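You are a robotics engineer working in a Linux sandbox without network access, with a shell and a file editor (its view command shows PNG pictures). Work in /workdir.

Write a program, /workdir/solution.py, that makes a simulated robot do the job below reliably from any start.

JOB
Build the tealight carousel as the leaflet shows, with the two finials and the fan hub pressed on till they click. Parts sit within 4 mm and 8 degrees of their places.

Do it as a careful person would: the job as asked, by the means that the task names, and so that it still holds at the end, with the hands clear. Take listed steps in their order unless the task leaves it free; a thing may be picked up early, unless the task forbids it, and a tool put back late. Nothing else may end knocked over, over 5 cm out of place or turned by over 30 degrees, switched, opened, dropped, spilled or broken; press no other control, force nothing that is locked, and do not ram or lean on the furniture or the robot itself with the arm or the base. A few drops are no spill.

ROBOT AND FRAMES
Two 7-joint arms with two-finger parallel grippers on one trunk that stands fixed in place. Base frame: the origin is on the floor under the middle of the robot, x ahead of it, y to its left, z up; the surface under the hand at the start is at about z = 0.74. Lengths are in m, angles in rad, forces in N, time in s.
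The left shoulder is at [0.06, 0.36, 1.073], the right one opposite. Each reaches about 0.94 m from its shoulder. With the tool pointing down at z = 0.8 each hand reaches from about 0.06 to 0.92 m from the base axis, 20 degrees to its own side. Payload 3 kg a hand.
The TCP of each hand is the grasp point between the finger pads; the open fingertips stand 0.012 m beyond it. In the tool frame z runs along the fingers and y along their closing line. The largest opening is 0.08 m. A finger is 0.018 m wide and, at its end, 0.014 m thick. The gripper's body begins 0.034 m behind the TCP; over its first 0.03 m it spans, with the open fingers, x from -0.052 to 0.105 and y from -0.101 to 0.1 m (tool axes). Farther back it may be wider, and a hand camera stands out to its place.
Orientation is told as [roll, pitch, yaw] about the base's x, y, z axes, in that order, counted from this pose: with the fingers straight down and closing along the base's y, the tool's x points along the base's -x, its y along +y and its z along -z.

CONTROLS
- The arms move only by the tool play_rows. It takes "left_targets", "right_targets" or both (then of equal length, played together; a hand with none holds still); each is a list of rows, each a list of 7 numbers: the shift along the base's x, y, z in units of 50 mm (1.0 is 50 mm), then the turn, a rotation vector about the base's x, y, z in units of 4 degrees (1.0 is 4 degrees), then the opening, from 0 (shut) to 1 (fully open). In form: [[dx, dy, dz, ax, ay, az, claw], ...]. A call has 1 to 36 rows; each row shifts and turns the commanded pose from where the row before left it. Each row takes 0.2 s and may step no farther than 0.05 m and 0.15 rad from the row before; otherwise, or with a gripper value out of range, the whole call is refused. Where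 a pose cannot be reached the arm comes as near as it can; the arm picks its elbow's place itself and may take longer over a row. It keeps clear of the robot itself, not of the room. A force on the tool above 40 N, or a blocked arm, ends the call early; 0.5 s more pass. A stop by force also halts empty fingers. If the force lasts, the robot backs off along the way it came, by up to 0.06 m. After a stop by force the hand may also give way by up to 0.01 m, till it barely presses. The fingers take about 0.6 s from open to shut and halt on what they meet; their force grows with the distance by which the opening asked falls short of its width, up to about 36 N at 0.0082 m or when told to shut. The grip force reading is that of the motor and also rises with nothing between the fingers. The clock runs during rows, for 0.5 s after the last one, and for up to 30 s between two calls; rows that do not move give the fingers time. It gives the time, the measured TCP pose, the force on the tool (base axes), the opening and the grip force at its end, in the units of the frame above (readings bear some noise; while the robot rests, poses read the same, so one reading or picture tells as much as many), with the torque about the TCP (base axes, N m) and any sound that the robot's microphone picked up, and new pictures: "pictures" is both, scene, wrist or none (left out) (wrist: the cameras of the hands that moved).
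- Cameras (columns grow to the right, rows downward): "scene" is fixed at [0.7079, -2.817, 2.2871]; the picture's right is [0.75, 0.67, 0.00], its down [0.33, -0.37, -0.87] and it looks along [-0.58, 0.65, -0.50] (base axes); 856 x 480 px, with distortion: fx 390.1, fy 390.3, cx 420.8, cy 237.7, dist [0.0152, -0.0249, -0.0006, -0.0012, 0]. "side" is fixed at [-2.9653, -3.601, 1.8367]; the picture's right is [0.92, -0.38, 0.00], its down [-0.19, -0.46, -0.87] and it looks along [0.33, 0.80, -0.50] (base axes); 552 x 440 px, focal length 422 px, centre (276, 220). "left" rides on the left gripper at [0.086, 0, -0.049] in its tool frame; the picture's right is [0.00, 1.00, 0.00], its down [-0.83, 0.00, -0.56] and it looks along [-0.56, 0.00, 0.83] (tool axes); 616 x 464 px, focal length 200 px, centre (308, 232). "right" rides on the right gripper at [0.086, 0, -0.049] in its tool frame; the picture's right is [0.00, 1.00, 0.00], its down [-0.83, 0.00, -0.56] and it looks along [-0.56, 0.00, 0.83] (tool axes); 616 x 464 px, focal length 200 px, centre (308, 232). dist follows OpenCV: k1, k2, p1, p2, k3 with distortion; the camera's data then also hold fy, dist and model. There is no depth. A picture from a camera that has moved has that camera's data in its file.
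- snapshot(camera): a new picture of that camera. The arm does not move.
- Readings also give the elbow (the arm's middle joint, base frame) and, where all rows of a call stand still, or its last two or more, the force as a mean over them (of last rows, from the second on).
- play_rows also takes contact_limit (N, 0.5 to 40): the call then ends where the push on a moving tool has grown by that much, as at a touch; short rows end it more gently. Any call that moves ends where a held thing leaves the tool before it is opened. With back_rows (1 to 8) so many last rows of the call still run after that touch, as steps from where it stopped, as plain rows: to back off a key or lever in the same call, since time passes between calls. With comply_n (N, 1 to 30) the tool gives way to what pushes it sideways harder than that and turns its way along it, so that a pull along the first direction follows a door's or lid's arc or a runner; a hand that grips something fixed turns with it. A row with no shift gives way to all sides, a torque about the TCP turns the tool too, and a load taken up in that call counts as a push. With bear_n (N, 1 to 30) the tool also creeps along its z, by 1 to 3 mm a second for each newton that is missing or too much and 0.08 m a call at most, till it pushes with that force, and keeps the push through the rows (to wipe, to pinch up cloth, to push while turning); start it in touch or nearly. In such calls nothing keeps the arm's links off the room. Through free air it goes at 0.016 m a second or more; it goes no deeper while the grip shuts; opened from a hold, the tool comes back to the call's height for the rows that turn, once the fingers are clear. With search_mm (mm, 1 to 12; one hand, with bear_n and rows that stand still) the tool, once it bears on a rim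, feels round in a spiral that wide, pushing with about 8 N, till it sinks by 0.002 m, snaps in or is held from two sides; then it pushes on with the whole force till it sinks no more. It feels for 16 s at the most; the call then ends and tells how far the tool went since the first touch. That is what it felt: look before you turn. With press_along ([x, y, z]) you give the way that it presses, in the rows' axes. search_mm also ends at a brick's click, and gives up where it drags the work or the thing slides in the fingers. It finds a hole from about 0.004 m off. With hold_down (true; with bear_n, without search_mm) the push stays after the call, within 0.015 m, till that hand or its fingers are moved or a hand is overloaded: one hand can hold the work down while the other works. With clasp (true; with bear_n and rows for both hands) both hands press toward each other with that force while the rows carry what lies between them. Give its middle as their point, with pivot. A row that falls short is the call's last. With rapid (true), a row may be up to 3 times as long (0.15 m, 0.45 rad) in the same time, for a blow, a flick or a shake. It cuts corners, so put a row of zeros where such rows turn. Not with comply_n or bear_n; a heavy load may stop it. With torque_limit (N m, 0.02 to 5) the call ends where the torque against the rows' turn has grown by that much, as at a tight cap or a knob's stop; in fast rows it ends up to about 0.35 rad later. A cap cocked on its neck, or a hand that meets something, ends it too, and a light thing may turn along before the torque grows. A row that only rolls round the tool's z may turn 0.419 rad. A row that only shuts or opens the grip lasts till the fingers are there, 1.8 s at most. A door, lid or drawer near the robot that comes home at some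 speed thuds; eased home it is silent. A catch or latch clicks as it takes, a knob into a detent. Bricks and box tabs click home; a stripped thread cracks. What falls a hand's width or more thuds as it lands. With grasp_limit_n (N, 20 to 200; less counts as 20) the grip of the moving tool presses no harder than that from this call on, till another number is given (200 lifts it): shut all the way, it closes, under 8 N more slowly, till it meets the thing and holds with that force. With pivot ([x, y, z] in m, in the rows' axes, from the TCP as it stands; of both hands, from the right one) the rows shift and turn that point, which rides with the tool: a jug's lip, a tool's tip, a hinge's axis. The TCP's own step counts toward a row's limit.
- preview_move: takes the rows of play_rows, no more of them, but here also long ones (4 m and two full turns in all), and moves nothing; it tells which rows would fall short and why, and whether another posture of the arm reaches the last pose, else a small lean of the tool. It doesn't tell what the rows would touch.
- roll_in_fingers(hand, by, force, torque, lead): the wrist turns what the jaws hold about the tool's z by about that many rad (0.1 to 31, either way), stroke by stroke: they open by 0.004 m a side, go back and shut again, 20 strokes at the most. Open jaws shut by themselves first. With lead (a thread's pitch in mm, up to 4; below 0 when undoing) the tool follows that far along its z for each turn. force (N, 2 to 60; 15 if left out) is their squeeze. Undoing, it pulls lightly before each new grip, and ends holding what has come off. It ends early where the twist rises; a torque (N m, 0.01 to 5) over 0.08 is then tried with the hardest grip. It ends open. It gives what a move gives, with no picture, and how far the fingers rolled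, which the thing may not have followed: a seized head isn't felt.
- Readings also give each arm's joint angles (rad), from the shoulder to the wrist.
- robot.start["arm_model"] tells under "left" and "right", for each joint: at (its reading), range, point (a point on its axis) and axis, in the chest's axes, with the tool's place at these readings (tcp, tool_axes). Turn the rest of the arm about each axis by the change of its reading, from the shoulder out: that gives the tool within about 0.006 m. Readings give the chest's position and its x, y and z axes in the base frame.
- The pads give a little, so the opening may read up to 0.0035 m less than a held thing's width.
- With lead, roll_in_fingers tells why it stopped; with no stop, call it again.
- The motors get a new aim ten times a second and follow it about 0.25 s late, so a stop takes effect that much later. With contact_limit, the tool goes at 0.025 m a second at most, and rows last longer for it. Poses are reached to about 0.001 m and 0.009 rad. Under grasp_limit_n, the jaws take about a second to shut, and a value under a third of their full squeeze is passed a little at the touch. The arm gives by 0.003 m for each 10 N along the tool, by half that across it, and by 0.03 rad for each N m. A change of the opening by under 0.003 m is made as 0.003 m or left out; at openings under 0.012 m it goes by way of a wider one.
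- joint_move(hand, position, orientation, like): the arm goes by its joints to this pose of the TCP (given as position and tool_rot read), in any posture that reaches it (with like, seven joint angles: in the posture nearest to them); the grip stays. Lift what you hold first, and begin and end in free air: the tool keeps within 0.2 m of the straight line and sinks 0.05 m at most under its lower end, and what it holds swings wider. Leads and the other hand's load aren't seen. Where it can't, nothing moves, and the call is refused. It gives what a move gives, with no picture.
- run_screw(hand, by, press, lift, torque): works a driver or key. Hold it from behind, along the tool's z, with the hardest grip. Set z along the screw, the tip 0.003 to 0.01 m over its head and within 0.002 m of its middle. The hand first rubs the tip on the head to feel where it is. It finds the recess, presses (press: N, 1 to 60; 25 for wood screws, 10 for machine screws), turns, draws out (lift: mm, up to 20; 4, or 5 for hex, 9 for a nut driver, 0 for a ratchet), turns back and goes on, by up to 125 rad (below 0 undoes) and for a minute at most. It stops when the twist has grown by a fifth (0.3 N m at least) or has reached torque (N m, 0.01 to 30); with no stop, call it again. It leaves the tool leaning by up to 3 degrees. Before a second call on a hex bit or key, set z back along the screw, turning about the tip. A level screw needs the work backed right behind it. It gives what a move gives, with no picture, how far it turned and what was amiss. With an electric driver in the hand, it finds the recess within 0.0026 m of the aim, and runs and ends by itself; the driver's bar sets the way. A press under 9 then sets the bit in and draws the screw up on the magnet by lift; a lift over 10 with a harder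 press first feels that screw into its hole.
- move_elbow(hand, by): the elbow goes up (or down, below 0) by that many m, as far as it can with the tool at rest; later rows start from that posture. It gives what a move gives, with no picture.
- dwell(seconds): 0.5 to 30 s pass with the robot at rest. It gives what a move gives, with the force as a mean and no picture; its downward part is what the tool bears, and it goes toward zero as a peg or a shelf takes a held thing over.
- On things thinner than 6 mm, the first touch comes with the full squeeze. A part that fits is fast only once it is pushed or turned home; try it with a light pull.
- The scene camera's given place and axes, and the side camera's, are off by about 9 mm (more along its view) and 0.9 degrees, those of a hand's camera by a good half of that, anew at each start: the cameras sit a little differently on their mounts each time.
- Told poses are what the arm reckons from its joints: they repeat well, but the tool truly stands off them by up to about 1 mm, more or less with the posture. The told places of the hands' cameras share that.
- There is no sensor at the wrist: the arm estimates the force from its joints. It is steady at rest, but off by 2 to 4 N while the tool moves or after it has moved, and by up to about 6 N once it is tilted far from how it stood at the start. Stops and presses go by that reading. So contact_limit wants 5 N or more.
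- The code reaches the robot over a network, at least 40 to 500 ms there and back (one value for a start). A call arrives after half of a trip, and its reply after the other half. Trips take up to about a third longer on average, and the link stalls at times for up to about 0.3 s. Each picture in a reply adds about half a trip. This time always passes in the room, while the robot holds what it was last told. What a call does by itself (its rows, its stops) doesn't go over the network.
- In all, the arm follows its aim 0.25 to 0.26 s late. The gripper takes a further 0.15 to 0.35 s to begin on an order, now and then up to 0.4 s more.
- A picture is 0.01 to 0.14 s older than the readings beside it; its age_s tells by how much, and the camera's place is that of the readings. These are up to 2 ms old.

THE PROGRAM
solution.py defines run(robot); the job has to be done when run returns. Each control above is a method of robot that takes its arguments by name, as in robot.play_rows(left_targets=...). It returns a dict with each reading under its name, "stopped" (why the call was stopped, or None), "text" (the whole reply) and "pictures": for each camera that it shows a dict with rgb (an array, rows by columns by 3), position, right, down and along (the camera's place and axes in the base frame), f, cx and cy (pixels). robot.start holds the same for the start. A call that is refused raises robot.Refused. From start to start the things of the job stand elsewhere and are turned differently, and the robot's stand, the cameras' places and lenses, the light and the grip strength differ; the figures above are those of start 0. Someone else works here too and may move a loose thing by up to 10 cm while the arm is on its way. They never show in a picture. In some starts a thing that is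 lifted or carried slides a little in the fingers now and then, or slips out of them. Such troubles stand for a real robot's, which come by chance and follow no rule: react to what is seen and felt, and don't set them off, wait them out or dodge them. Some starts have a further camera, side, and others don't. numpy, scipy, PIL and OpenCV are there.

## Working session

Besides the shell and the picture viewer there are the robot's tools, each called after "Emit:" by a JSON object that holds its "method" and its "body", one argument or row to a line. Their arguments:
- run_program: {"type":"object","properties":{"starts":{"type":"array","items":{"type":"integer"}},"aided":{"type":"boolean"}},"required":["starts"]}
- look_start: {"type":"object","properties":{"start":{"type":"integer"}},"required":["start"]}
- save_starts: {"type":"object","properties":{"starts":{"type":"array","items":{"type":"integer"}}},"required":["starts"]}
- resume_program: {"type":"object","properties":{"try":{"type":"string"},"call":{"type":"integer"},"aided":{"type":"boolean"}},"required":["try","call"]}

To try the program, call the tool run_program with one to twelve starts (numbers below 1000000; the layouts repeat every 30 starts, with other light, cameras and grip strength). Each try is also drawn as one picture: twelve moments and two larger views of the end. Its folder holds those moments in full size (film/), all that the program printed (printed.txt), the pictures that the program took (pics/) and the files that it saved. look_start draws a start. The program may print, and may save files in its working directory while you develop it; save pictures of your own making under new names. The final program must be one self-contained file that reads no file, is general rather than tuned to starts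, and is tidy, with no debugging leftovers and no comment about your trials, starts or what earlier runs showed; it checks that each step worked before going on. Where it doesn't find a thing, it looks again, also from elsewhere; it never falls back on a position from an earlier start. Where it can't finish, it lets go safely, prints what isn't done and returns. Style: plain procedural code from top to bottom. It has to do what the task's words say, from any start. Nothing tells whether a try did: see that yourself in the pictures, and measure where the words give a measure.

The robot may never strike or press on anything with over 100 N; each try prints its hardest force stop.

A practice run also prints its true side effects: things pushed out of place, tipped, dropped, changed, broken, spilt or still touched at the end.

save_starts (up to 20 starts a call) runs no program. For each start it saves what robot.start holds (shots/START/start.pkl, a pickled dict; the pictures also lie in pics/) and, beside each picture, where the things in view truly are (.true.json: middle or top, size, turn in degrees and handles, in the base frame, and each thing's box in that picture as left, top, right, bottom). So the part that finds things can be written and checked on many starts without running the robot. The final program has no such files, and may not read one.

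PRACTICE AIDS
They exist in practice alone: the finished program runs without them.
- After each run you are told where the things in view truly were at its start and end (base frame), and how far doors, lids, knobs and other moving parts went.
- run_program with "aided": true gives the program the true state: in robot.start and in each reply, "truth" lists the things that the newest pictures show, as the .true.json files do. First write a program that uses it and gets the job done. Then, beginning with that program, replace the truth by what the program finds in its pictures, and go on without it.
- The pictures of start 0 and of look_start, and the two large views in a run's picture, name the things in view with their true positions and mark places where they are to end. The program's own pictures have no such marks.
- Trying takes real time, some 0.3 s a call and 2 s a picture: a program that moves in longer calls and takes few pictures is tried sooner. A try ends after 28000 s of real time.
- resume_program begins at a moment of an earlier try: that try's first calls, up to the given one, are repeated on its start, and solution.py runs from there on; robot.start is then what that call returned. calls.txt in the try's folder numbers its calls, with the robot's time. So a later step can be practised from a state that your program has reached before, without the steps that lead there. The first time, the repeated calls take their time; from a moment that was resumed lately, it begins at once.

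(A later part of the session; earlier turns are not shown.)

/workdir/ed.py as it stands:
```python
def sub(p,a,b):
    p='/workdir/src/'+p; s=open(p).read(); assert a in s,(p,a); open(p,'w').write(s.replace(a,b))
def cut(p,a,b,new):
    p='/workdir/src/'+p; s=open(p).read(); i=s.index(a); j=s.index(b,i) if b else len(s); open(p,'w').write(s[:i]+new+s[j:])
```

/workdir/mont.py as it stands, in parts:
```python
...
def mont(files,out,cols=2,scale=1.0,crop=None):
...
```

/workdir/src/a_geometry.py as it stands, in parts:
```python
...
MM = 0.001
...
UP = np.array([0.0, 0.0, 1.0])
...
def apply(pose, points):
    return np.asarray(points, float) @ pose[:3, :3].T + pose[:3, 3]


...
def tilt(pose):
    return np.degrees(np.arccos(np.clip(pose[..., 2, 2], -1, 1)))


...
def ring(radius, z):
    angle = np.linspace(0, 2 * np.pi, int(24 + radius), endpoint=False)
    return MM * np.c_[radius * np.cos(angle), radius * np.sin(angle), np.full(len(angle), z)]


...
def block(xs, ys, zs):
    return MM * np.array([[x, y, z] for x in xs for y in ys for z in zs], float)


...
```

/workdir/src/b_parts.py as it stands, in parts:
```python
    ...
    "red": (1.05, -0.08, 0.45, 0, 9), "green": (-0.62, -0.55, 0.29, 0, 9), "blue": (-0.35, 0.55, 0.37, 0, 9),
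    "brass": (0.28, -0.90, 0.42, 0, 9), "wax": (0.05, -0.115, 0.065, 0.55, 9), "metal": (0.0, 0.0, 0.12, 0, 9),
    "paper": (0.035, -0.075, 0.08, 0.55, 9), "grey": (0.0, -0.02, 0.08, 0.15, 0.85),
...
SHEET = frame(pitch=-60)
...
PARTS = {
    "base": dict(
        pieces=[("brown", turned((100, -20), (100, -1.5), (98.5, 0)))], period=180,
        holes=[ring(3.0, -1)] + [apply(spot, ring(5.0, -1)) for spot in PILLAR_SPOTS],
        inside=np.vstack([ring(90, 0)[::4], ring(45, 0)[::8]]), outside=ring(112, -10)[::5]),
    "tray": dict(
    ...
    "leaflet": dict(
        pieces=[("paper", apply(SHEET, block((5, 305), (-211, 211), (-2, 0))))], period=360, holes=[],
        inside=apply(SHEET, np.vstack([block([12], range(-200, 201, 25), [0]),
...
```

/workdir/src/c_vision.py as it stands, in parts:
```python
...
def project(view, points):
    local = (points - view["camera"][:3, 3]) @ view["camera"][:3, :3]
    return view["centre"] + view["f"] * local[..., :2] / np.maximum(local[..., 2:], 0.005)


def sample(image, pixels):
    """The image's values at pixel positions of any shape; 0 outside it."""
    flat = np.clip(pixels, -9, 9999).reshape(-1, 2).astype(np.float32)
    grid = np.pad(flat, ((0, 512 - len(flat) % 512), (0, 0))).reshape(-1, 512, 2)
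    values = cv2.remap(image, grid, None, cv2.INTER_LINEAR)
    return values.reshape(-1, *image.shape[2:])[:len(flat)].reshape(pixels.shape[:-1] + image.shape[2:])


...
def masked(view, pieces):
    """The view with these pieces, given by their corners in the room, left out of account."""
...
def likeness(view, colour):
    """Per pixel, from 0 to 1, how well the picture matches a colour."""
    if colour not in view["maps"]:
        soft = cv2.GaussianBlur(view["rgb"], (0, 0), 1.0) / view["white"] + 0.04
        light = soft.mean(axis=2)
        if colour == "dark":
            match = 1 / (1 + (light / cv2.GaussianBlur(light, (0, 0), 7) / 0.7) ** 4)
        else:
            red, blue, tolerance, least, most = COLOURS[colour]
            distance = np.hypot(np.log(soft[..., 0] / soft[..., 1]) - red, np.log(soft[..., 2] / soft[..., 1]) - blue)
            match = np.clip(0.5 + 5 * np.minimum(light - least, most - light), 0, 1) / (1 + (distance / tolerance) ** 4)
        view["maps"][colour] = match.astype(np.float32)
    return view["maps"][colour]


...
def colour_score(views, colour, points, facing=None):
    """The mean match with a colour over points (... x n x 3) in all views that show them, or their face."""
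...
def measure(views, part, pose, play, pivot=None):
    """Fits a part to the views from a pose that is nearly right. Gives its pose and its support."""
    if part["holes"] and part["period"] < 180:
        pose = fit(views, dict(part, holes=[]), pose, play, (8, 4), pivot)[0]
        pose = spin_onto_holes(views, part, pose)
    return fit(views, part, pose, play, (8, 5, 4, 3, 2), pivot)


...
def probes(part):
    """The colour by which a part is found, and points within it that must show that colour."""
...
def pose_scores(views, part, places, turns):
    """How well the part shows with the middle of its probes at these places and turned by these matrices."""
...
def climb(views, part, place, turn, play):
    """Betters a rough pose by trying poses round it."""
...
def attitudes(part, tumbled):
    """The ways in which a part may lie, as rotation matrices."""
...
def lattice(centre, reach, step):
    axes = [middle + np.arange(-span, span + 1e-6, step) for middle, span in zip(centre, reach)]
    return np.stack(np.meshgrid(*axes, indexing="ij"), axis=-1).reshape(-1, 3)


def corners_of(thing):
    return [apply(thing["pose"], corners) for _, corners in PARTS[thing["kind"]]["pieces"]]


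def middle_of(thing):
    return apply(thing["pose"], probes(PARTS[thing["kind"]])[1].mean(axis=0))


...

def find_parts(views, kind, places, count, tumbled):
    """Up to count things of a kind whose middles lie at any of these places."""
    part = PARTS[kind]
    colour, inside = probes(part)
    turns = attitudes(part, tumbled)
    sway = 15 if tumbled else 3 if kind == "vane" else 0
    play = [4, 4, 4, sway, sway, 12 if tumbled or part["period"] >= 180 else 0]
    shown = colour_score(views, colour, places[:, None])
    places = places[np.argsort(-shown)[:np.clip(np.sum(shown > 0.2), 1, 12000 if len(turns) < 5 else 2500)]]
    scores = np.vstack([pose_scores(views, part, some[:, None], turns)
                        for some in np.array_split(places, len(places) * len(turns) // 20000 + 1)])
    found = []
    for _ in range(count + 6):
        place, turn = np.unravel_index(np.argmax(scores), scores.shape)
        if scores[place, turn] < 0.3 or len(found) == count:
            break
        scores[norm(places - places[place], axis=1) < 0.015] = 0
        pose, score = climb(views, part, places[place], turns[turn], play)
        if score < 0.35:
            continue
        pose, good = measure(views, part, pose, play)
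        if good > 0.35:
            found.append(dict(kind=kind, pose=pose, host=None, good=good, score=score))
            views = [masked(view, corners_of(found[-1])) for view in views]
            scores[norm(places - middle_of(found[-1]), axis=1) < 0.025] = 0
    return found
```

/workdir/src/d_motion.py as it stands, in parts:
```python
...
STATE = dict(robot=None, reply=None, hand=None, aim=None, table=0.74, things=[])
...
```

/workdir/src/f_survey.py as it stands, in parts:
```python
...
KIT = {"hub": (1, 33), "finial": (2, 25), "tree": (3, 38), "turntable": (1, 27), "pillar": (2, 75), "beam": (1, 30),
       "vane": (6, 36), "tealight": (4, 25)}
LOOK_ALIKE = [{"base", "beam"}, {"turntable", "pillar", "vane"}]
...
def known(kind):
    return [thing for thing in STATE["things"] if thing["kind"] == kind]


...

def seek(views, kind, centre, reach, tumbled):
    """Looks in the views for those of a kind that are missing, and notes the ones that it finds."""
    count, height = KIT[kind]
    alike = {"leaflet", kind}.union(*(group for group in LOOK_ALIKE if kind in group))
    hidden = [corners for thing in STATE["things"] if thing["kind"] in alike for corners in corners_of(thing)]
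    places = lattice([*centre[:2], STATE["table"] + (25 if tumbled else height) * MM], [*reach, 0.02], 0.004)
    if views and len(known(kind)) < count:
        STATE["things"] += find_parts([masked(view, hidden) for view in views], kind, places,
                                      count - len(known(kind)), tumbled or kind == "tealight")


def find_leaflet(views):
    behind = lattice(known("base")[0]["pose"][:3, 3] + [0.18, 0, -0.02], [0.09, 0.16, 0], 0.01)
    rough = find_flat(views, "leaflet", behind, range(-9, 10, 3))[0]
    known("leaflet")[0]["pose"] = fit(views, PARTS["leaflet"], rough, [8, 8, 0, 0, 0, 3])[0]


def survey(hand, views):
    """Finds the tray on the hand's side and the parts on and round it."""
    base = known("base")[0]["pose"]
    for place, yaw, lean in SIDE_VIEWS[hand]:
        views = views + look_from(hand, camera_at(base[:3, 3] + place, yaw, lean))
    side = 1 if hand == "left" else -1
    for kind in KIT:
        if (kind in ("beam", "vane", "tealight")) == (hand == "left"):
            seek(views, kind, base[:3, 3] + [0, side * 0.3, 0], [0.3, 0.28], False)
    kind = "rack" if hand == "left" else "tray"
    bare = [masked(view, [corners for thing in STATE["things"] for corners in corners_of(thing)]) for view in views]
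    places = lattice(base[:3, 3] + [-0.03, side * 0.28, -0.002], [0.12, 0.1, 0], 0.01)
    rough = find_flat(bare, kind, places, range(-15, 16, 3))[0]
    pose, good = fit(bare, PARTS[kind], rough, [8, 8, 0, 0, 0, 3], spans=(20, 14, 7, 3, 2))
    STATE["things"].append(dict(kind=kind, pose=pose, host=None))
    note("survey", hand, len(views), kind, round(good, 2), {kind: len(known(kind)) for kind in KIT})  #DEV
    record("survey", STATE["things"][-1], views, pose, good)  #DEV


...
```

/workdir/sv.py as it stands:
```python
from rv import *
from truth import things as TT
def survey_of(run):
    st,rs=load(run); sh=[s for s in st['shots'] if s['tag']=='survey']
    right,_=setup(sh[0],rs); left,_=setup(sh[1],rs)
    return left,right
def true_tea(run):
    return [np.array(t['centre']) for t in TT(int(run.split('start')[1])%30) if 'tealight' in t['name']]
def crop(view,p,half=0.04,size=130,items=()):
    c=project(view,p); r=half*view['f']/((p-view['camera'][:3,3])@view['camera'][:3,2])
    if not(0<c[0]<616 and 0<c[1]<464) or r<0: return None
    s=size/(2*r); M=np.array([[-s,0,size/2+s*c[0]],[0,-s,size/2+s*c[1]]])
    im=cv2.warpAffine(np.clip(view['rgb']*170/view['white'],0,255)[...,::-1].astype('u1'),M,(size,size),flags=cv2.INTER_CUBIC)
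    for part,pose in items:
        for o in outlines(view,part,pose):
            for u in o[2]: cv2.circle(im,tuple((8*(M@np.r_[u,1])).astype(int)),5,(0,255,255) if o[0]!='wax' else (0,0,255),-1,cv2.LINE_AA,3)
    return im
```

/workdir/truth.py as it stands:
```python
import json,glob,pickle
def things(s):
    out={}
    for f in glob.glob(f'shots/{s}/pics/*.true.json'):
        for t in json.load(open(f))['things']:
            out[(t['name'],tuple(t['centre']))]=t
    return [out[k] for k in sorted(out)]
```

View /workdir/v/a.png

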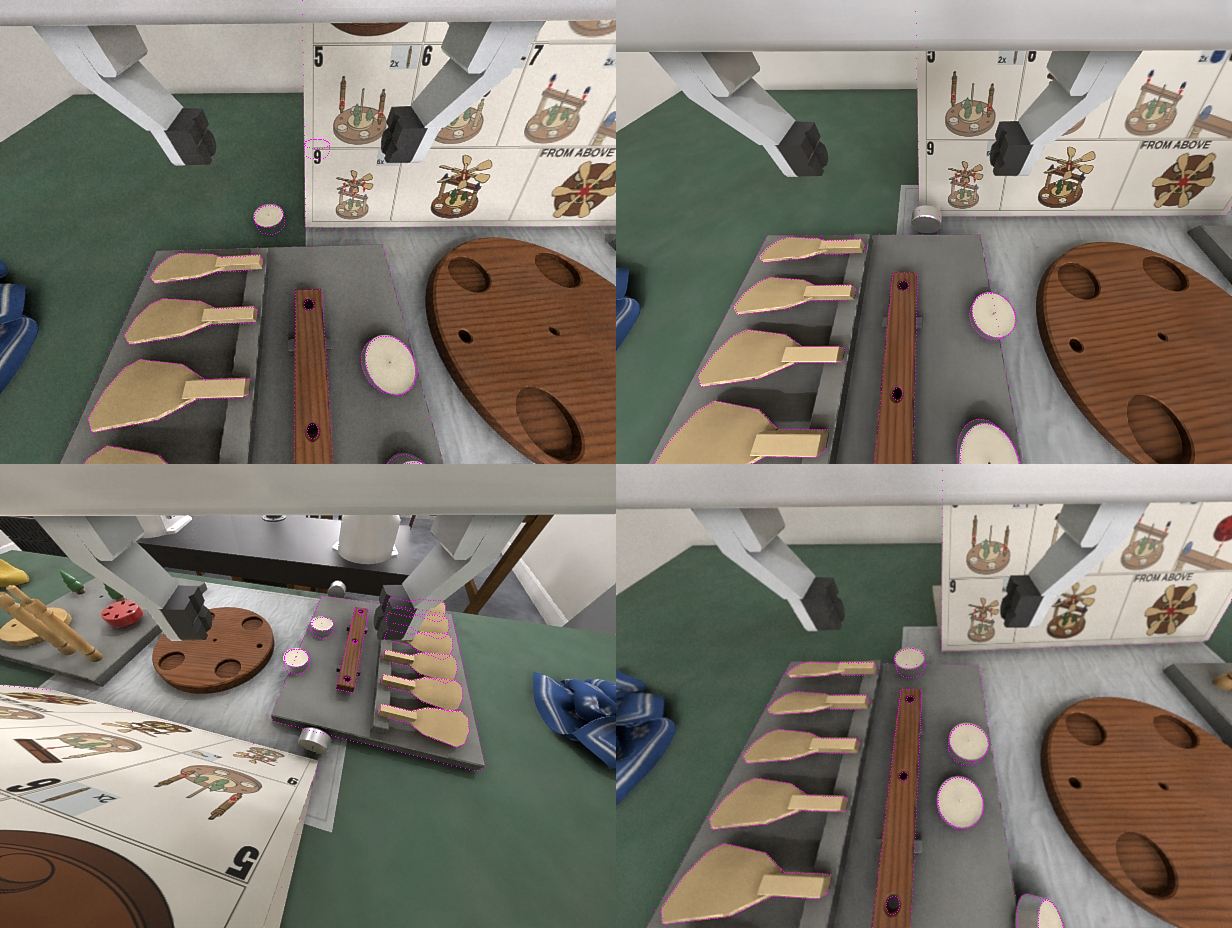

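```bash
cd /workdir; python3 - <<'E'
from ed import *
sub('c_vision.py','''        if colour == "dark":
            match = 1 / (1 + (light / cv2.GaussianBlur(light, (0, 0), 7) / 0.7) ** 4)
''','''        if colour == "dark":
            match = 1 / (1 + (light / cv2.GaussianBlur(light, (0, 0), 7) / 0.7) ** 4)
        elif colour == "edge":
            slope = norm(np.concatenate(np.gradient(np.log(soft + 0.2), axis=(0, 1)), axis=2), axis=2)
            match = cv2.GaussianBlur(np.clip(slope / 0.06 - 0.25, 0, 1), (0, 0), 1.0)
''')
E
cat > t14.py <<'E'
from sv import *
ims=[]
TIN=dict(PARTS['tealight'],inside=np.vstack([ring(18.9,0)[::3],ring(18.9,15)[::3]]),outside=np.vstack([ring(8,0)[::8],ring(8,15)[::8],ring(27,7.5)[::5]]))
for run in sys.argv[1:]:
    left,right=survey_of(run); b=known('base')[0]['pose'][:3,3]
    t0=time.time()
    hidden=[c for t in STATE['things'] if t['kind'] in('tealight','vane','beam','leaflet','base') and t.get('good',1)>.5 for c in corners_of(t)]
    views=[masked(v,hidden) for v in left]
    places=lattice([b[0],b[1]+.25,STATE['table']+.019],[.3,.22,0],.004)
    turns=Rotation.from_euler('xyz',[(0,90,y) for y in range(0,180,15)],degrees=True).as_matrix()
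    def sc(pl):
        a,c=[colour_score(views,'edge',pl[:,None,None,:]+(p-[0,0,.0075])@turns.swapaxes(-1,-2)) for p in (TIN['inside'],TIN['outside'])]
        return a-c
    S=np.vstack([sc(x) for x in np.array_split(places,10)])
    print(run,'%.1fs'%(time.time()-t0),[(1000*(p-b)).round() for p in true_tea(run) if p[2]<.762])
    for k in range(5):
        i,j=np.unravel_index(np.argmax(S),S.shape); s=S[i,j]
        pose=np.eye(4); pose[:3,:3]=turns[j]; pose[:3,3]=places[i]-turns[j]@[0,0,.0075]
        bare={k:v for k,v in PARTS['tealight'].items() if k!='face'}
        pose,good=measure(views,bare,pose,[4,4,4,15,15,12])
        print('  ',(1000*(places[i]-b)).round(),j*15,'%.2f'%s,'good %.2f'%good,(1000*(apply(pose,[0,0,.0075])-b)).round(),round(tilt(pose)))
        if good>.55:
            for z,sg in ((0,-1),(15,1)):
                for v in views:
                    P=apply(pose,ring(9,z)); sight=v['camera'][:3,3]-P.mean(0); f=sg*sight@pose[:3,2]/norm(sight)
                    px=project(v,P)
                    if f>.25 and sample(v['free'],px).min()>.9:
                        c=np.median(sample(v['rgb'],px),0)/v['white']+.04
                        print('      end',z,'f %.2f'%f,np.array([np.log(c[0]/c[1]),np.log(c[2]/c[1]),c.mean()]))
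        S[norm(places-places[i],axis=1)<.02]=0
    ims.append((likeness(left[-3],'edge')*255).astype('u1')[::-1,::-1,None].repeat(3,2))
mont(ims[:2],'v/a.png',2)
E
python3 t14.py 017_start35 017_start34 017_start40
```

```text
017_start35 3.7s [array([-207.,  175.,   -1.])]
   [ 24. 154.  -1.] 90 0.39 good 0.40 [ 25. 153.   3.] 106
   [176. 198.  -1.] 45 0.36 good 0.07 [177. 199.  -0.] 86
   [ -8. 366.  -1.] 135 0.35 good 0.38 [-11. 370.   6.] 101
   [-68. 342.  -1.] 150 0.33 good 0.45 [-71. 342.  -1.] 88
   [-60. 362.  -1.] 150 0.33 good 0.43 [-56. 362.   2.] 90
017_start34 3.9s [array([-228.,  167.,   -1.])]
   [-88. 154.  -1.] 75 0.35 good 0.57 [-88. 153.   1.] 100
   [ 8. 86. -1.] 90 0.33 good 0.57 [ 6. 92.  9.] 72
   [-52.  66.  -1.] 45 0.33 good 0.67 [-54.  68.  -1.] 87
   [-72.  38.  -1.] 60 0.32 good 0.48 [-75.  40.   1.] 87
   [136.  30.  -1.] 90 0.29 good 0.61 [135.  30.  -7.] 94
017_start40 4.1s [array([-159.,  234.,   -1.])]
   [216. 134.  -1.] 30 0.49 good 0.42 [219. 137.  -3.] 89
   [260. 106.  -1.] 150 0.39 good 0.53 [259. 103.   1.] 85
   [-24. 170.  -1.] 120 0.38 good 0.40 [-18. 164.  -1.] 59
   [-208.  418.   -1.] 0 0.34 good 0.23 [-205.  419.   -3.] 97
   [232. 122.  -1.] 150 0.34 good 0.55 [232. 120.   0.] 87
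```

```bash
cd /workdir; cat > t14.py <<'E'
from sv import *
def edge_field(view):
    soft=np.log(cv2.GaussianBlur(view['rgb'],(0,0),0.8)/view['white']+0.25)
    dy,dx=np.gradient(soft,axis=(0,1))
    f=((dx+1j*dy)**2).sum(axis=2)
    f=f/(np.abs(f)+0.03**2)*view['free']
    return cv2.GaussianBlur(np.dstack([f.real,f.imag,view['free']]).astype('f4'),(0,0),1.5)
def rim_scores(views,places,turns):
    total=weight=0
    ang=np.radians(np.arange(0,360,22.5)); radial=np.tile(np.c_[np.cos(ang),np.sin(ang),0*ang],(2,1)); end=np.repeat([[0,0,-1.],[0,0,1.]],16,0)
    T=turns.swapaxes(-1,-2)
    pts=places[...,None,:]+(0.0189*radial+0.0075*end)@T
    tang=np.cross(UP,radial)@T
    for v in views:
        sight=v['camera'][:3,3]-places[...,None,:]
        vis=((sight*(radial@T)).sum(-1)>0)|((sight*(end@T)).sum(-1)>0)
        px=project(v,pts); d=project(v,pts+0.001*tang)-px
        n=(d[...,1]-1j*d[...,0])**2; n=n/(np.abs(n)+1e-9)
        s=sample(v['field'],px)
        trust=np.minimum(0.3/norm(sight,axis=-1),1)**2*vis
        total=total+(trust*(s[...,0]*n.real+s[...,1]*n.imag)).sum(-1)
        weight=weight+(trust*s[...,2]).sum(-1)
    return total/(weight+24)
for run in sys.argv[1:]:
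    left,right=survey_of(run); b=known('base')[0]['pose'][:3,3]
    t0=time.time()
    hidden=[c for t in STATE['things'] if t['kind'] in('vane','beam','leaflet','base') or t['kind']=='tealight' and t['good']>.5 and tilt(t['pose'])<70 for c in corners_of(t)]
    views=[masked(v,hidden) for v in left]
    for v in views: v['field']=edge_field(v)
    places=lattice([b[0],b[1]+.25,STATE['table']+.019],[.3,.22,0],.004)
    turns=Rotation.from_euler('xyz',[(0,90,y) for y in range(0,180,15)],degrees=True).as_matrix()
    S=np.vstack([rim_scores(views,x[:,None],turns) for x in np.array_split(places,20)])
    print(run,'%.1fs'%(time.time()-t0),[(1000*(p-b)).round() for p in true_tea(run) if p[2]<.762])
    for k in range(4):
        i,j=np.unravel_index(np.argmax(S),S.shape); s=S[i,j]
        pose=np.eye(4); pose[:3,:3]=turns[j]; pose[:3,3]=places[i]-turns[j]@[0,0,.0075]
        bare={k:v for k,v in PARTS['tealight'].items() if k!='face'}
        pose,good=measure(views,bare,pose,[4,4,4,15,15,12])
        print('  ',(1000*(places[i]-b)).round(),j*15,'%.2f'%s,'good %.2f'%good,(1000*(apply(pose,[0,0,.0075])-b)).round(),round(tilt(pose)))
        if good>.55 and s>.25:
            for z,sg in ((0,-1),(15,1)):
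                for v in views:
                    P=apply(pose,ring(9,z)); sight=v['camera'][:3,3]-P.mean(0); f=sg*sight@pose[:3,2]/norm(sight)
                    px=project(v,P)
                    if f>.25 and sample(v['free'],px).min()>.9:
                        c=np.median(sample(v['rgb'],px),0)/v['white']+.04
                        print('      end',z,'f %.2f'%f,np.array([np.log(c[0]/c[1]),np.log(c[2]/c[1]),c.mean()]))
        S[norm(places-places[i],axis=1)<.02]=0
E
python3 t14.py 017_start35 017_start34 017_start40 017_start36 017_start48
```

```text
017_start35 8.7s [array([-207.,  175.,   -1.])]
   [132. 210.  -1.] 0 0.27 good 0.84 [132. 210.  -1.] 92
      end 0 f 0.53 [ 0.02 -0.03  0.49]
      end 0 f 0.49 [-0.01 -0.03  0.53]
      end 0 f 0.36 [ 0.01 -0.03  0.54]
      end 0 f 0.33 [ 0.01 -0.02  0.55]
      end 0 f 0.61 [ 0.01 -0.04  0.5 ]
      end 0 f 0.33 [ 0.02 -0.02  0.55]
      end 15 f 0.30 [ 0.07 -0.16  0.5 ]
   [ 48. 346.  -1.] 0 0.26 good 0.47 [ 47. 350. -13.] 102
   [-68. 166.  -1.] 120 0.26 good 0.54 [-64. 164.  -2.] 82
   [-260.  338.   -1.] 165 0.25 good 0.26 [-260.  333.    3.] 89
017_start34 8.3s [array([-228.,  167.,   -1.])]
   [-228.  166.   -1.] 0 0.32 good 0.77 [-228.  167.   -0.] 89
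      end 0 f 0.36 [ 0.05 -0.1   1.37]
      end 15 f 0.53 [ 0.   -0.04  0.57]
      end 15 f 0.56 [ 0.   -0.03  0.58]
      end 15 f 0.69 [-0.   -0.05  0.56]
      end 15 f 0.87 [ 0.01 -0.05  0.54]
   [228. 214.  -1.] 90 0.27 good 0.45 [228. 214.   1.] 92
   [-88. 150.  -1.] 135 0.26 good 0.49 [-86. 145.  -0.] 82
   [272. 214.  -1.] 90 0.26 good 0.54 [270. 214.   0.] 90
017_start40 7.8s [array([-159.,  234.,   -1.])]
   [-160.  234.   -1.] 0 0.30 good 0.70 [-160.  233.   -1.] 89
      end 0 f 0.40 [ 0.06 -0.13  1.05]
      end 15 f 0.31 [-0.05 -0.09  0.37]
      end 15 f 0.28 [-0.08 -0.1   0.43]
      end 15 f 0.67 [ 0.01 -0.04  0.51]
      end 15 f 0.89 [ 0.02 -0.06  0.46]
   [ 52. 166.  -1.] 30 0.28 good 0.44 [ 55. 166.   1.] 104
   [-20. 162.  -1.] 120 0.24 good 0.42 [-18. 156.   0.] 82
   [ 80. 234.  -1.] 75 0.24 good 0.45 [ 81. 233.   2.] 100
017_start36 8.2s [array([-70., 125.,  -1.])]
   [-148.  170.   -1.] 135 0.26 good 0.50 [-149.  172.   -4.] 91
   [ 44. 162.  -1.] 60 0.25 good 0.47 [ 47. 162.   3.] 108
   [-264.  342.   -1.] 165 0.25 good 0.39 [-265.  344.   -5.] 72
   [-268.  410.   -1.] 165 0.24 good 0.77 [-268.  409.   -0.] 91
017_start48 7.6s [array([-161.,  110.,   -1.])]
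   [-160.  110.   -1.] 90 0.29 good 0.87 [-161.  110.   -1.] 91
      end 0 f 0.53 [ 0.05 -0.12  0.85]
      end 0 f 0.31 [ 0.05 -0.12  0.88]
   [ -4. 170.  -1.] 60 0.27 good 0.44 [ -1. 170.   1.] 109
   [ 32. 234.  -1.] 75 0.22 good 0.46 [ 33. 235.  -0.] 89
   [-132.  382.   -1.] 90 0.21 good 0.45 [-133.  382.   -6.] 87
```

```bash
cd /workdir; python3 - <<'E'
from ed import *
sub('c_vision.py','''        elif colour == "edge":
            slope = norm(np.concatenate(np.gradient(np.log(soft + 0.2), axis=(0, 1)), axis=2), axis=2)
            match = cv2.GaussianBlur(np.clip(slope / 0.06 - 0.25, 0, 1), (0, 0), 1.0)
''','')
sub('b_parts.py','"wax": (0.05, -0.115, 0.065, 0.55, 9)','"wax": (0.055, -0.135, 0.07, 0.35, 9)')
cut('c_vision.py','def find_parts(',None,'''def resting(lowest):
    """Whether a part whose lowest point is this high lies on the table, or on a tray or the base."""
    return (np.abs(lowest - STATE["table"]) < 0.0035) | (np.abs(lowest - STATE["table"] - 0.019) < 0.004)


def find_parts(views, kind, places, count, tumbled):
    """Up to count things of a kind whose middles lie at any of these places."""
    part = PARTS[kind]
    colour, inside = probes(part)
    corners = np.vstack([each for _, each in part["pieces"]])
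    turns = attitudes(part, tumbled)
    sway = 15 if tumbled else 3 if kind == "vane" else 0
    play = [4, 4, 4, sway, sway, 12 if tumbled or part["period"] >= 180 else 0]
    shown = colour_score(views, colour, places[:, None])
    if tumbled and "face" in part:
        shown = np.max([colour_score([view], colour, places[:, None] + ring(4, 0)[::7]) for view in views], axis=0)
    places = places[np.argsort(-shown)[:np.clip(np.sum(shown > 0.2), 1, 12000 if len(turns) < 5 else 3000)]]
    scores = np.vstack([pose_scores(views, part, some[:, None], turns)
                        for some in np.array_split(places, len(places) * len(turns) // 20000 + 1)])
    if tumbled:
        scores *= resting(places[:, 2:] + ((corners - inside.mean(axis=0)) @ turns[:, 2].T).min(axis=0))
    found = []
    for _ in range(count + (15 if tumbled else 6)):
        place, turn = np.unravel_index(np.argmax(scores), scores.shape)
        if scores[place, turn] < 0.3 or len(found) == count:
            break
        scores[norm(places - places[place], axis=1) < 0.01] = 0
        pose, score = climb(views, part, places[place], turns[turn], play)
        if score < 0.35:
            continue
        pose, good = measure(views, part, pose, play)
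        note("  cand", kind, tumbled, (apply(pose, inside.mean(axis=0)) - known("base")[0]["pose"][:3, 3]) / MM, round(tilt(pose)), "score %.2f good %.2f low %.1f" % (score, good, (apply(pose, corners)[:, 2].min() - STATE["table"]) / MM))  #DEV
        if good > 0.5 and (not tumbled or resting(apply(pose, corners)[:, 2].min())):
            found.append(dict(kind=kind, pose=pose, host=None))
            views = [masked(view, corners_of(found[-1])) for view in views]
            scores[norm(places - middle_of(found[-1]), axis=1) < 0.025] = 0
    return found


''')
cut('f_survey.py','def seek(','def find_leaflet','''def seek(views, kind, centre, reach):
    """Looks in the views for those of a kind that are missing, upright at first, and notes the ones that it finds."""
    count, height = KIT[kind]
    alike = {"leaflet", kind}.union(*(group for group in LOOK_ALIKE if kind in group))
    for tumbled in (False, True):
        places = lattice([*centre[:2], STATE["table"] + (25 if tumbled else height) * MM], [*reach, 0.02], 0.004)
        while views and len(known(kind)) < count:
            hidden = [corners for thing in STATE["things"] if thing["kind"] in alike for corners in corners_of(thing)]
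            found = find_parts([masked(view, hidden) for view in views], kind, places, count - len(known(kind)), tumbled)
            if not found:
                break
            STATE["things"] += found


''')
sub('f_survey.py','[0.3, 0.28], False)','[0.3, 0.28])')
E
cat > t15.py <<'E'
from sv import *
import dev
def note(*a): print(*[np.round(x).astype(int).tolist() if isinstance(x,np.ndarray) else x for x in a])
dev.note=note
for run in sys.argv[1:]:
    left,right=survey_of(run); b=known('base')[0]['pose'][:3,3]
    STATE['things']=[t for t in STATE['things'] if t['kind'] not in('tealight','rack')]
    t0=time.time(); print(run,[(1000*(p-b)).round() for p in true_tea(run)])
    seek(left,'tealight',b+[0,.3,0],[.3,.28]); print('  found',len(known('tealight')),'%.0fs'%(time.time()-t0))
E
python3 t15.py 017_start35 017_start34 017_start40 017_start36 017_start41 | cut -c1-110
```

```text
017_start35 [array([-207.,  175.,   -1.]), array([-74., 171.,   6.])]
  cand tealight False [17, 152, 13] 0 score 0.80 good 0.96 low 18.4
  cand tealight False [-73, 172, 14] 0 score 0.73 good 0.91 low 18.5
  cand tealight False [176, 201, -22] 0 score 0.36 good 0.44 low -16.7
  cand tealight False [176, 201, -22] 0 score 0.36 good 0.44 low -16.7
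  cand tealight True [-214, 175, -2] 92 score 0.80 good 0.83 low 0.0
  cand tealight True [272, 203, 26] 7 score 0.52 good 0.27 low 28.7
  cand tealight True [268, 236, 17] 91 score 0.42 good 0.32 low 18.7
  cand tealight True [285, 231, 6] 116 score 0.42 good 0.26 low 9.8
  cand tealight True [284, 228, 27] 33 score 0.38 good 0.28 low 24.1
  cand tealight True [192, 219, -3] 98 score 0.38 good 0.32 low -1.0
  cand tealight True [269, 202, 31] 15 score 0.50 good 0.35 low 31.9
  cand tealight True [271, 202, 14] 14 score 0.53 good 0.15 low 14.6
  cand tealight True [220, 202, 20] 29 score 0.37 good 0.22 low 18.3
  cand tealight True [181, 215, -10] 96 score 0.42 good 0.47 low -7.7
  cand tealight True [140, 209, -2] 92 score 0.61 good 0.84 low -0.1
  found 4 7s
017_start34 [array([-228.,  167.,   -1.]), array([-93., 153.,   6.])]
  cand tealight False [138, 269, -4] 0 score 0.95 good 0.72 low 1.1
  cand tealight False [-93, 153, 14] 0 score 0.75 good 0.83 low 19.2
  cand tealight False [-23, 155, 14] 0 score 0.71 good 0.95 low 19.1
  cand tealight False [149, 204, -15] 0 score 0.52 good 0.45 low -9.7
  cand tealight False [172, 206, -13] 0 score 0.49 good 0.27 low -7.7
  cand tealight False [257, 162, 27] 0 score 0.42 good 0.51 low 31.7
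  found 4 1s
017_start40 [array([-159.,  234.,   -1.]), array([-26., 166.,   6.])]
  cand tealight False [146, 177, 13] 0 score 0.83 good 0.84 low 17.8
  cand tealight False [44, 165, 13] 0 score 0.77 good 0.81 low 18.4
  cand tealight False [-26, 165, 14] 0 score 0.77 good 0.82 low 18.6
  cand tealight False [238, 155, 20] 0 score 0.39 good 0.23 low 25.0
  cand tealight False [225, 151, 0] 0 score 0.40 good 0.32 low 5.4
  cand tealight False [228, 155, 18] 0 score 0.39 good 0.27 low 22.7
  cand tealight False [262, 157, 28] 0 score 0.37 good 0.22 low 33.1
  cand tealight False [238, 155, 20] 0 score 0.39 good 0.23 low 25.0
  cand tealight False [225, 151, 0] 0 score 0.40 good 0.32 low 5.4
  cand tealight False [228, 155, 18] 0 score 0.39 good 0.27 low 22.7
  cand tealight False [262, 157, 28] 0 score 0.37 good 0.22 low 33.1
  cand tealight True [-168, 234, -1] 92 score 0.81 good 0.68 low 0.3
  found 4 7s
017_start36 [array([-153.,  167.,    6.]), array([-70., 125.,  -1.])]
  cand tealight False [178, 280, -4] 0 score 0.95 good 0.71 low 1.1
  cand tealight False [38, 163, 13] 0 score 0.78 good 0.88 low 18.3
  cand tealight False [-152, 166, 14] 0 score 0.73 good 0.84 low 18.6
  cand tealight False [187, 166, 16] 0 score 0.44 good 0.26 low 20.9
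  cand tealight False [180, 166, 11] 0 score 0.46 good 0.23 low 15.8
  cand tealight False [204, 166, 16] 0 score 0.42 good 0.25 low 21.4
  cand tealight False [176, 159, -11] 0 score 0.48 good 0.41 low -5.8
  cand tealight False [198, 164, 4] 0 score 0.43 good 0.27 low 9.3
  cand tealight False [185, 165, 2] 0 score 0.42 good 0.29 low 7.4
  cand tealight False [184, 163, -5] 0 score 0.40 good 0.36 low -0.1
  cand tealight False [187, 166, 16] 0 score 0.44 good 0.26 low 20.9
  cand tealight False [180, 166, 11] 0 score 0.46 good 0.23 low 15.8
  cand tealight False [176, 158, -13] 0 score 0.48 good 0.36 low -8.2
  cand tealight False [204, 166, 16] 0 score 0.42 good 0.25 low 21.4
  cand tealight False [198, 164, 4] 0 score 0.43 good 0.27 low 9.3
  cand tealight False [185, 165, 2] 0 score 0.42 good 0.29 low 7.4
  cand tealight True [-69, 117, -2] 90 score 0.83 good 0.82 low 0.1
  found 4 8s
017_start41 [array([-162.,  148.,   -1.]), array([-40., 173.,   7.])]
  cand tealight False [52, 176, 14] 0 score 0.83 good 0.94 low 18.5
  cand tealight False [-39, 173, 13] 0 score 0.82 good 0.90 low 18.1
  cand tealight False [-162, 148, 5] 0 score 0.46 good 0.43 low 9.6
  cand tealight False [210, 246, -5] 0 score 0.46 good 0.45 low 0.2
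  cand tealight False [118, 166, 5] 0 score 0.44 good 0.50 low 9.9
  cand tealight False [216, 247, -2] 0 score 0.44 good 0.37 low 3.4
  cand tealight False [-163, 149, 4] 0 score 0.47 good 0.42 low 8.9
  cand tealight False [226, 244, -7] 0 score 0.41 good 0.25 low -2.2
  cand tealight False [225, 249, 4] 0 score 0.38 good 0.26 low 8.6
  cand tealight False [305, 253, 17] 0 score 0.41 good 0.24 low 22.0
  cand tealight False [-162, 148, 5] 0 score 0.46 good 0.43 low 9.6
  cand tealight False [210, 246, -5] 0 score 0.46 good 0.45 low 0.2
  cand tealight False [216, 247, -2] 0 score 0.44 good 0.37 low 3.4
  cand tealight False [-163, 149, 4] 0 score 0.47 good 0.42 low 8.9
  cand tealight False [226, 244, -7] 0 score 0.41 good 0.25 low -2.2
  cand tealight False [225, 249, 4] 0 score 0.38 good 0.26 low 8.6
  cand tealight False [305, 253, 17] 0 score 0.41 good 0.24 low 22.0
  cand tealight True [-161, 142, 3] 45 score 0.85 good 0.80 low -0.5
  found 4 8s
```

```bash
cd /workdir; python3 - <<'E'
from ed import *
sub('b_parts.py','''pieces=[("paper", apply(SHEET, block((5, 305), (-211, 211), (-2, 0))))], period=360, holes=[],''','''pieces=[("paper", apply(SHEET, block((5, 305), (-211, 211), (-2, 0)))),
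                (None, np.vstack([block((8, 160), (-211, 211), [0]), block([160], (-211, 211), [255])]))],
        period=360, holes=[],''')
sub('c_vision.py','if good > 0.5 and (not tumbled or resting(apply(pose, corners)[:, 2].min())):','if good > 0.5 and (resting(apply(pose, corners)[:, 2].min()) or not (tumbled or "face" in part)):')
E
cat > t13.py <<'E'
from sv import *
ims=[]
for run,k in (('017_start34',-2),('017_start34',-1),('017_start41',-2),('017_start40',-1)):
    left,right=survey_of(run); b=known('base')[0]['pose'][:3,3]
    v=left[k]
    im=np.clip(v['rgb']*170/v['white'],0,255)[...,::-1].astype('u1').copy()
    for c in corners_of(known('leaflet')[0]):
        cv2.polylines(im,[cv2.convexHull(np.clip(project(v,c),-9999,9999).astype('i4'))],True,(255,0,255),1)
    ims.append(im[::-1,::-1])
mont(ims,'v/a.png',2,0.8)
E
python3 t13.py
```

```text
(no output)
```

View /workdir/v/a.png

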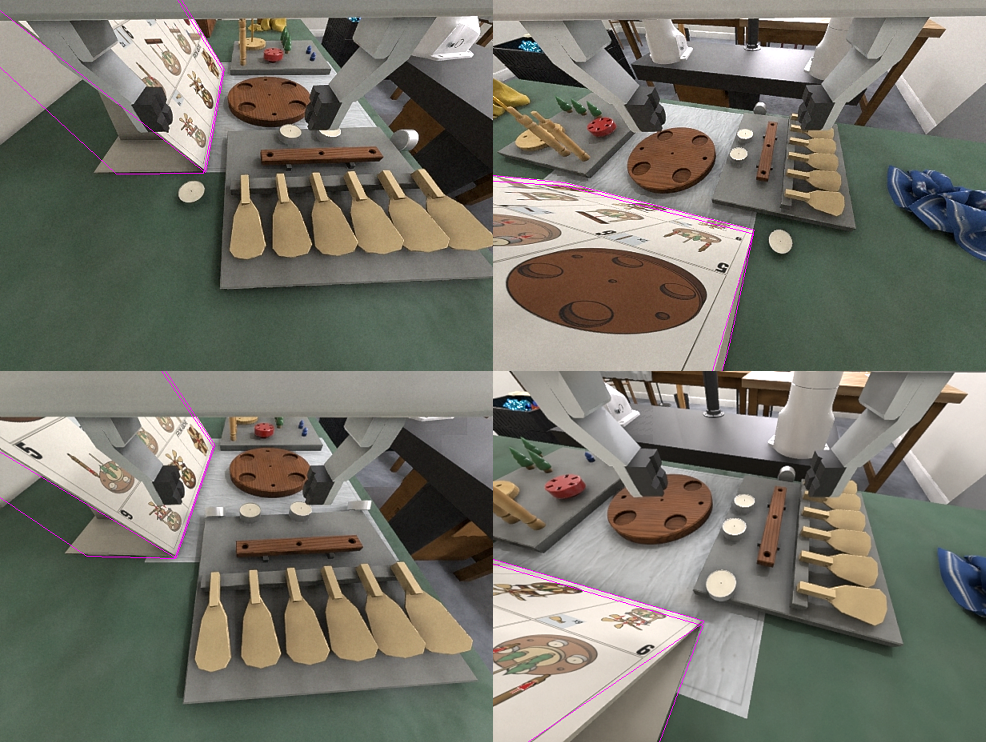

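```bash
cd /workdir; python3 - <<'E'
from ed import *
sub('b_parts.py','block((8, 160), (-211, 211), [0])','block((8, 205), (-211, 211), [0])')
E
cat > t15.py <<'E'
from sv import *
import dev
LINES=[]
def note(*a): LINES.append(' '.join(str(np.round(x).astype(int).tolist() if isinstance(x,np.ndarray) else x) for x in a))
dev.note=note
for run in sys.argv[1:]:
    run=run.replace('runs/','')
    left,right=survey_of(run); b=known('base')[0]['pose'][:3,3]
    STATE['things']=[t for t in STATE['things'] if t['kind'] not in('tealight','rack','vane')]
    t0=time.time(); LINES.clear()
    seek(left,'vane',b+[0,.3,0],[.3,.28]); nv=len(LINES)
    seek(left,'tealight',b+[0,.3,0],[.3,.28])
    print(run,'vanes',len(known('vane')),nv,'tea',len(known('tealight')),'%.0fs'%(time.time()-t0),[((1000*(middle_of(t)-b)).round().astype(int).tolist(),round(tilt(t['pose']))) for t in known('tealight')],'goods',' '.join(l.split('good ')[1][:4] for l in LINES[nv:]))
E
(python3 t15.py runs/017_start3? > v/o1 & python3 t15.py runs/017_start[45]? > v/o2; wait); cat v/o1 v/o2
```

```text
017_start34 vanes 6 6 tea 4 11s [([138, 269, -4], 0), ([-93, 153, 14], 0), ([-23, 155, 14], 0), ([-235, 167, -1], 92)] goods 0.72 0.83 0.95 0.82
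017_start35 vanes 6 6 tea 4 10s [([17, 152, 13], 0), ([-73, 172, 14], 0), ([-214, 175, -2], 92), ([140, 210, -2], 92)] goods 0.96 0.91 0.83 0.85
017_start36 vanes 6 6 tea 4 10s [([178, 280, -4], 0), ([38, 163, 13], 0), ([-152, 166, 14], 0), ([-69, 117, -2], 90)] goods 0.71 0.88 0.84 0.82
017_start39 vanes 6 6 tea 4 10s [([198, 282, -4], 0), ([-88, 157, 13], 0), ([45, 171, 14], 0), ([-13, 129, 3], 54)] goods 0.78 0.85 0.86 0.42 0.43 0.42 0.42 0.43 0.42 0.91
017_start40 vanes 6 6 tea 4 12s [([146, 177, 13], 0), ([44, 165, 13], 0), ([-26, 165, 14], 0), ([-168, 234, -1], 92)] goods 0.84 0.81 0.82 0.68
017_start41 vanes 6 6 tea 4 12s [([52, 176, 14], 0), ([-39, 173, 13], 0), ([-161, 142, 3], 45), ([117, 159, 4], 46)] goods 0.94 0.90 0.43 0.50 0.42 0.50 0.50 0.32 0.49 0.43 0.50 0.42 0.50 0.50 0.32 0.49 0.80 0.92
017_start43 vanes 6 6 tea 4 11s [([153, 239, 14], 0), ([-12, 191, 15], 0), ([40, 177, 14], 0), ([-93, 136, 4], 41)] goods 0.84 0.87 0.81 0.47 0.46 0.47 0.44 0.39 0.47 0.46 0.47 0.44 0.39 0.83
017_start47 vanes 6 6 tea 4 10s [([124, 190, 14], 0), ([-5, 192, 14], 0), ([-147, 246, 15], 0), ([-144, 139, 3], 55)] goods 0.79 0.83 0.79 0.41 0.48 0.43 0.36 0.41 0.48 0.43 0.36 0.80
017_start48 vanes 6 6 tea 4 9s [([101, 119, -4], 0), ([-83, 146, 14], 0), ([-9, 169, 14], 0), ([-161, 103, -2], 90)] goods 0.91 0.85 0.84 0.85
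017_start50 vanes 6 6 tea 4 10s [([132, 198, 14], 0), ([-38, 183, 13], 0), ([50, 183, 14], 0), ([-134, 150, 3], 41)] goods 0.78 0.80 0.82 0.46 0.49 0.44 0.36 0.46 0.49 0.44 0.36 0.88
```

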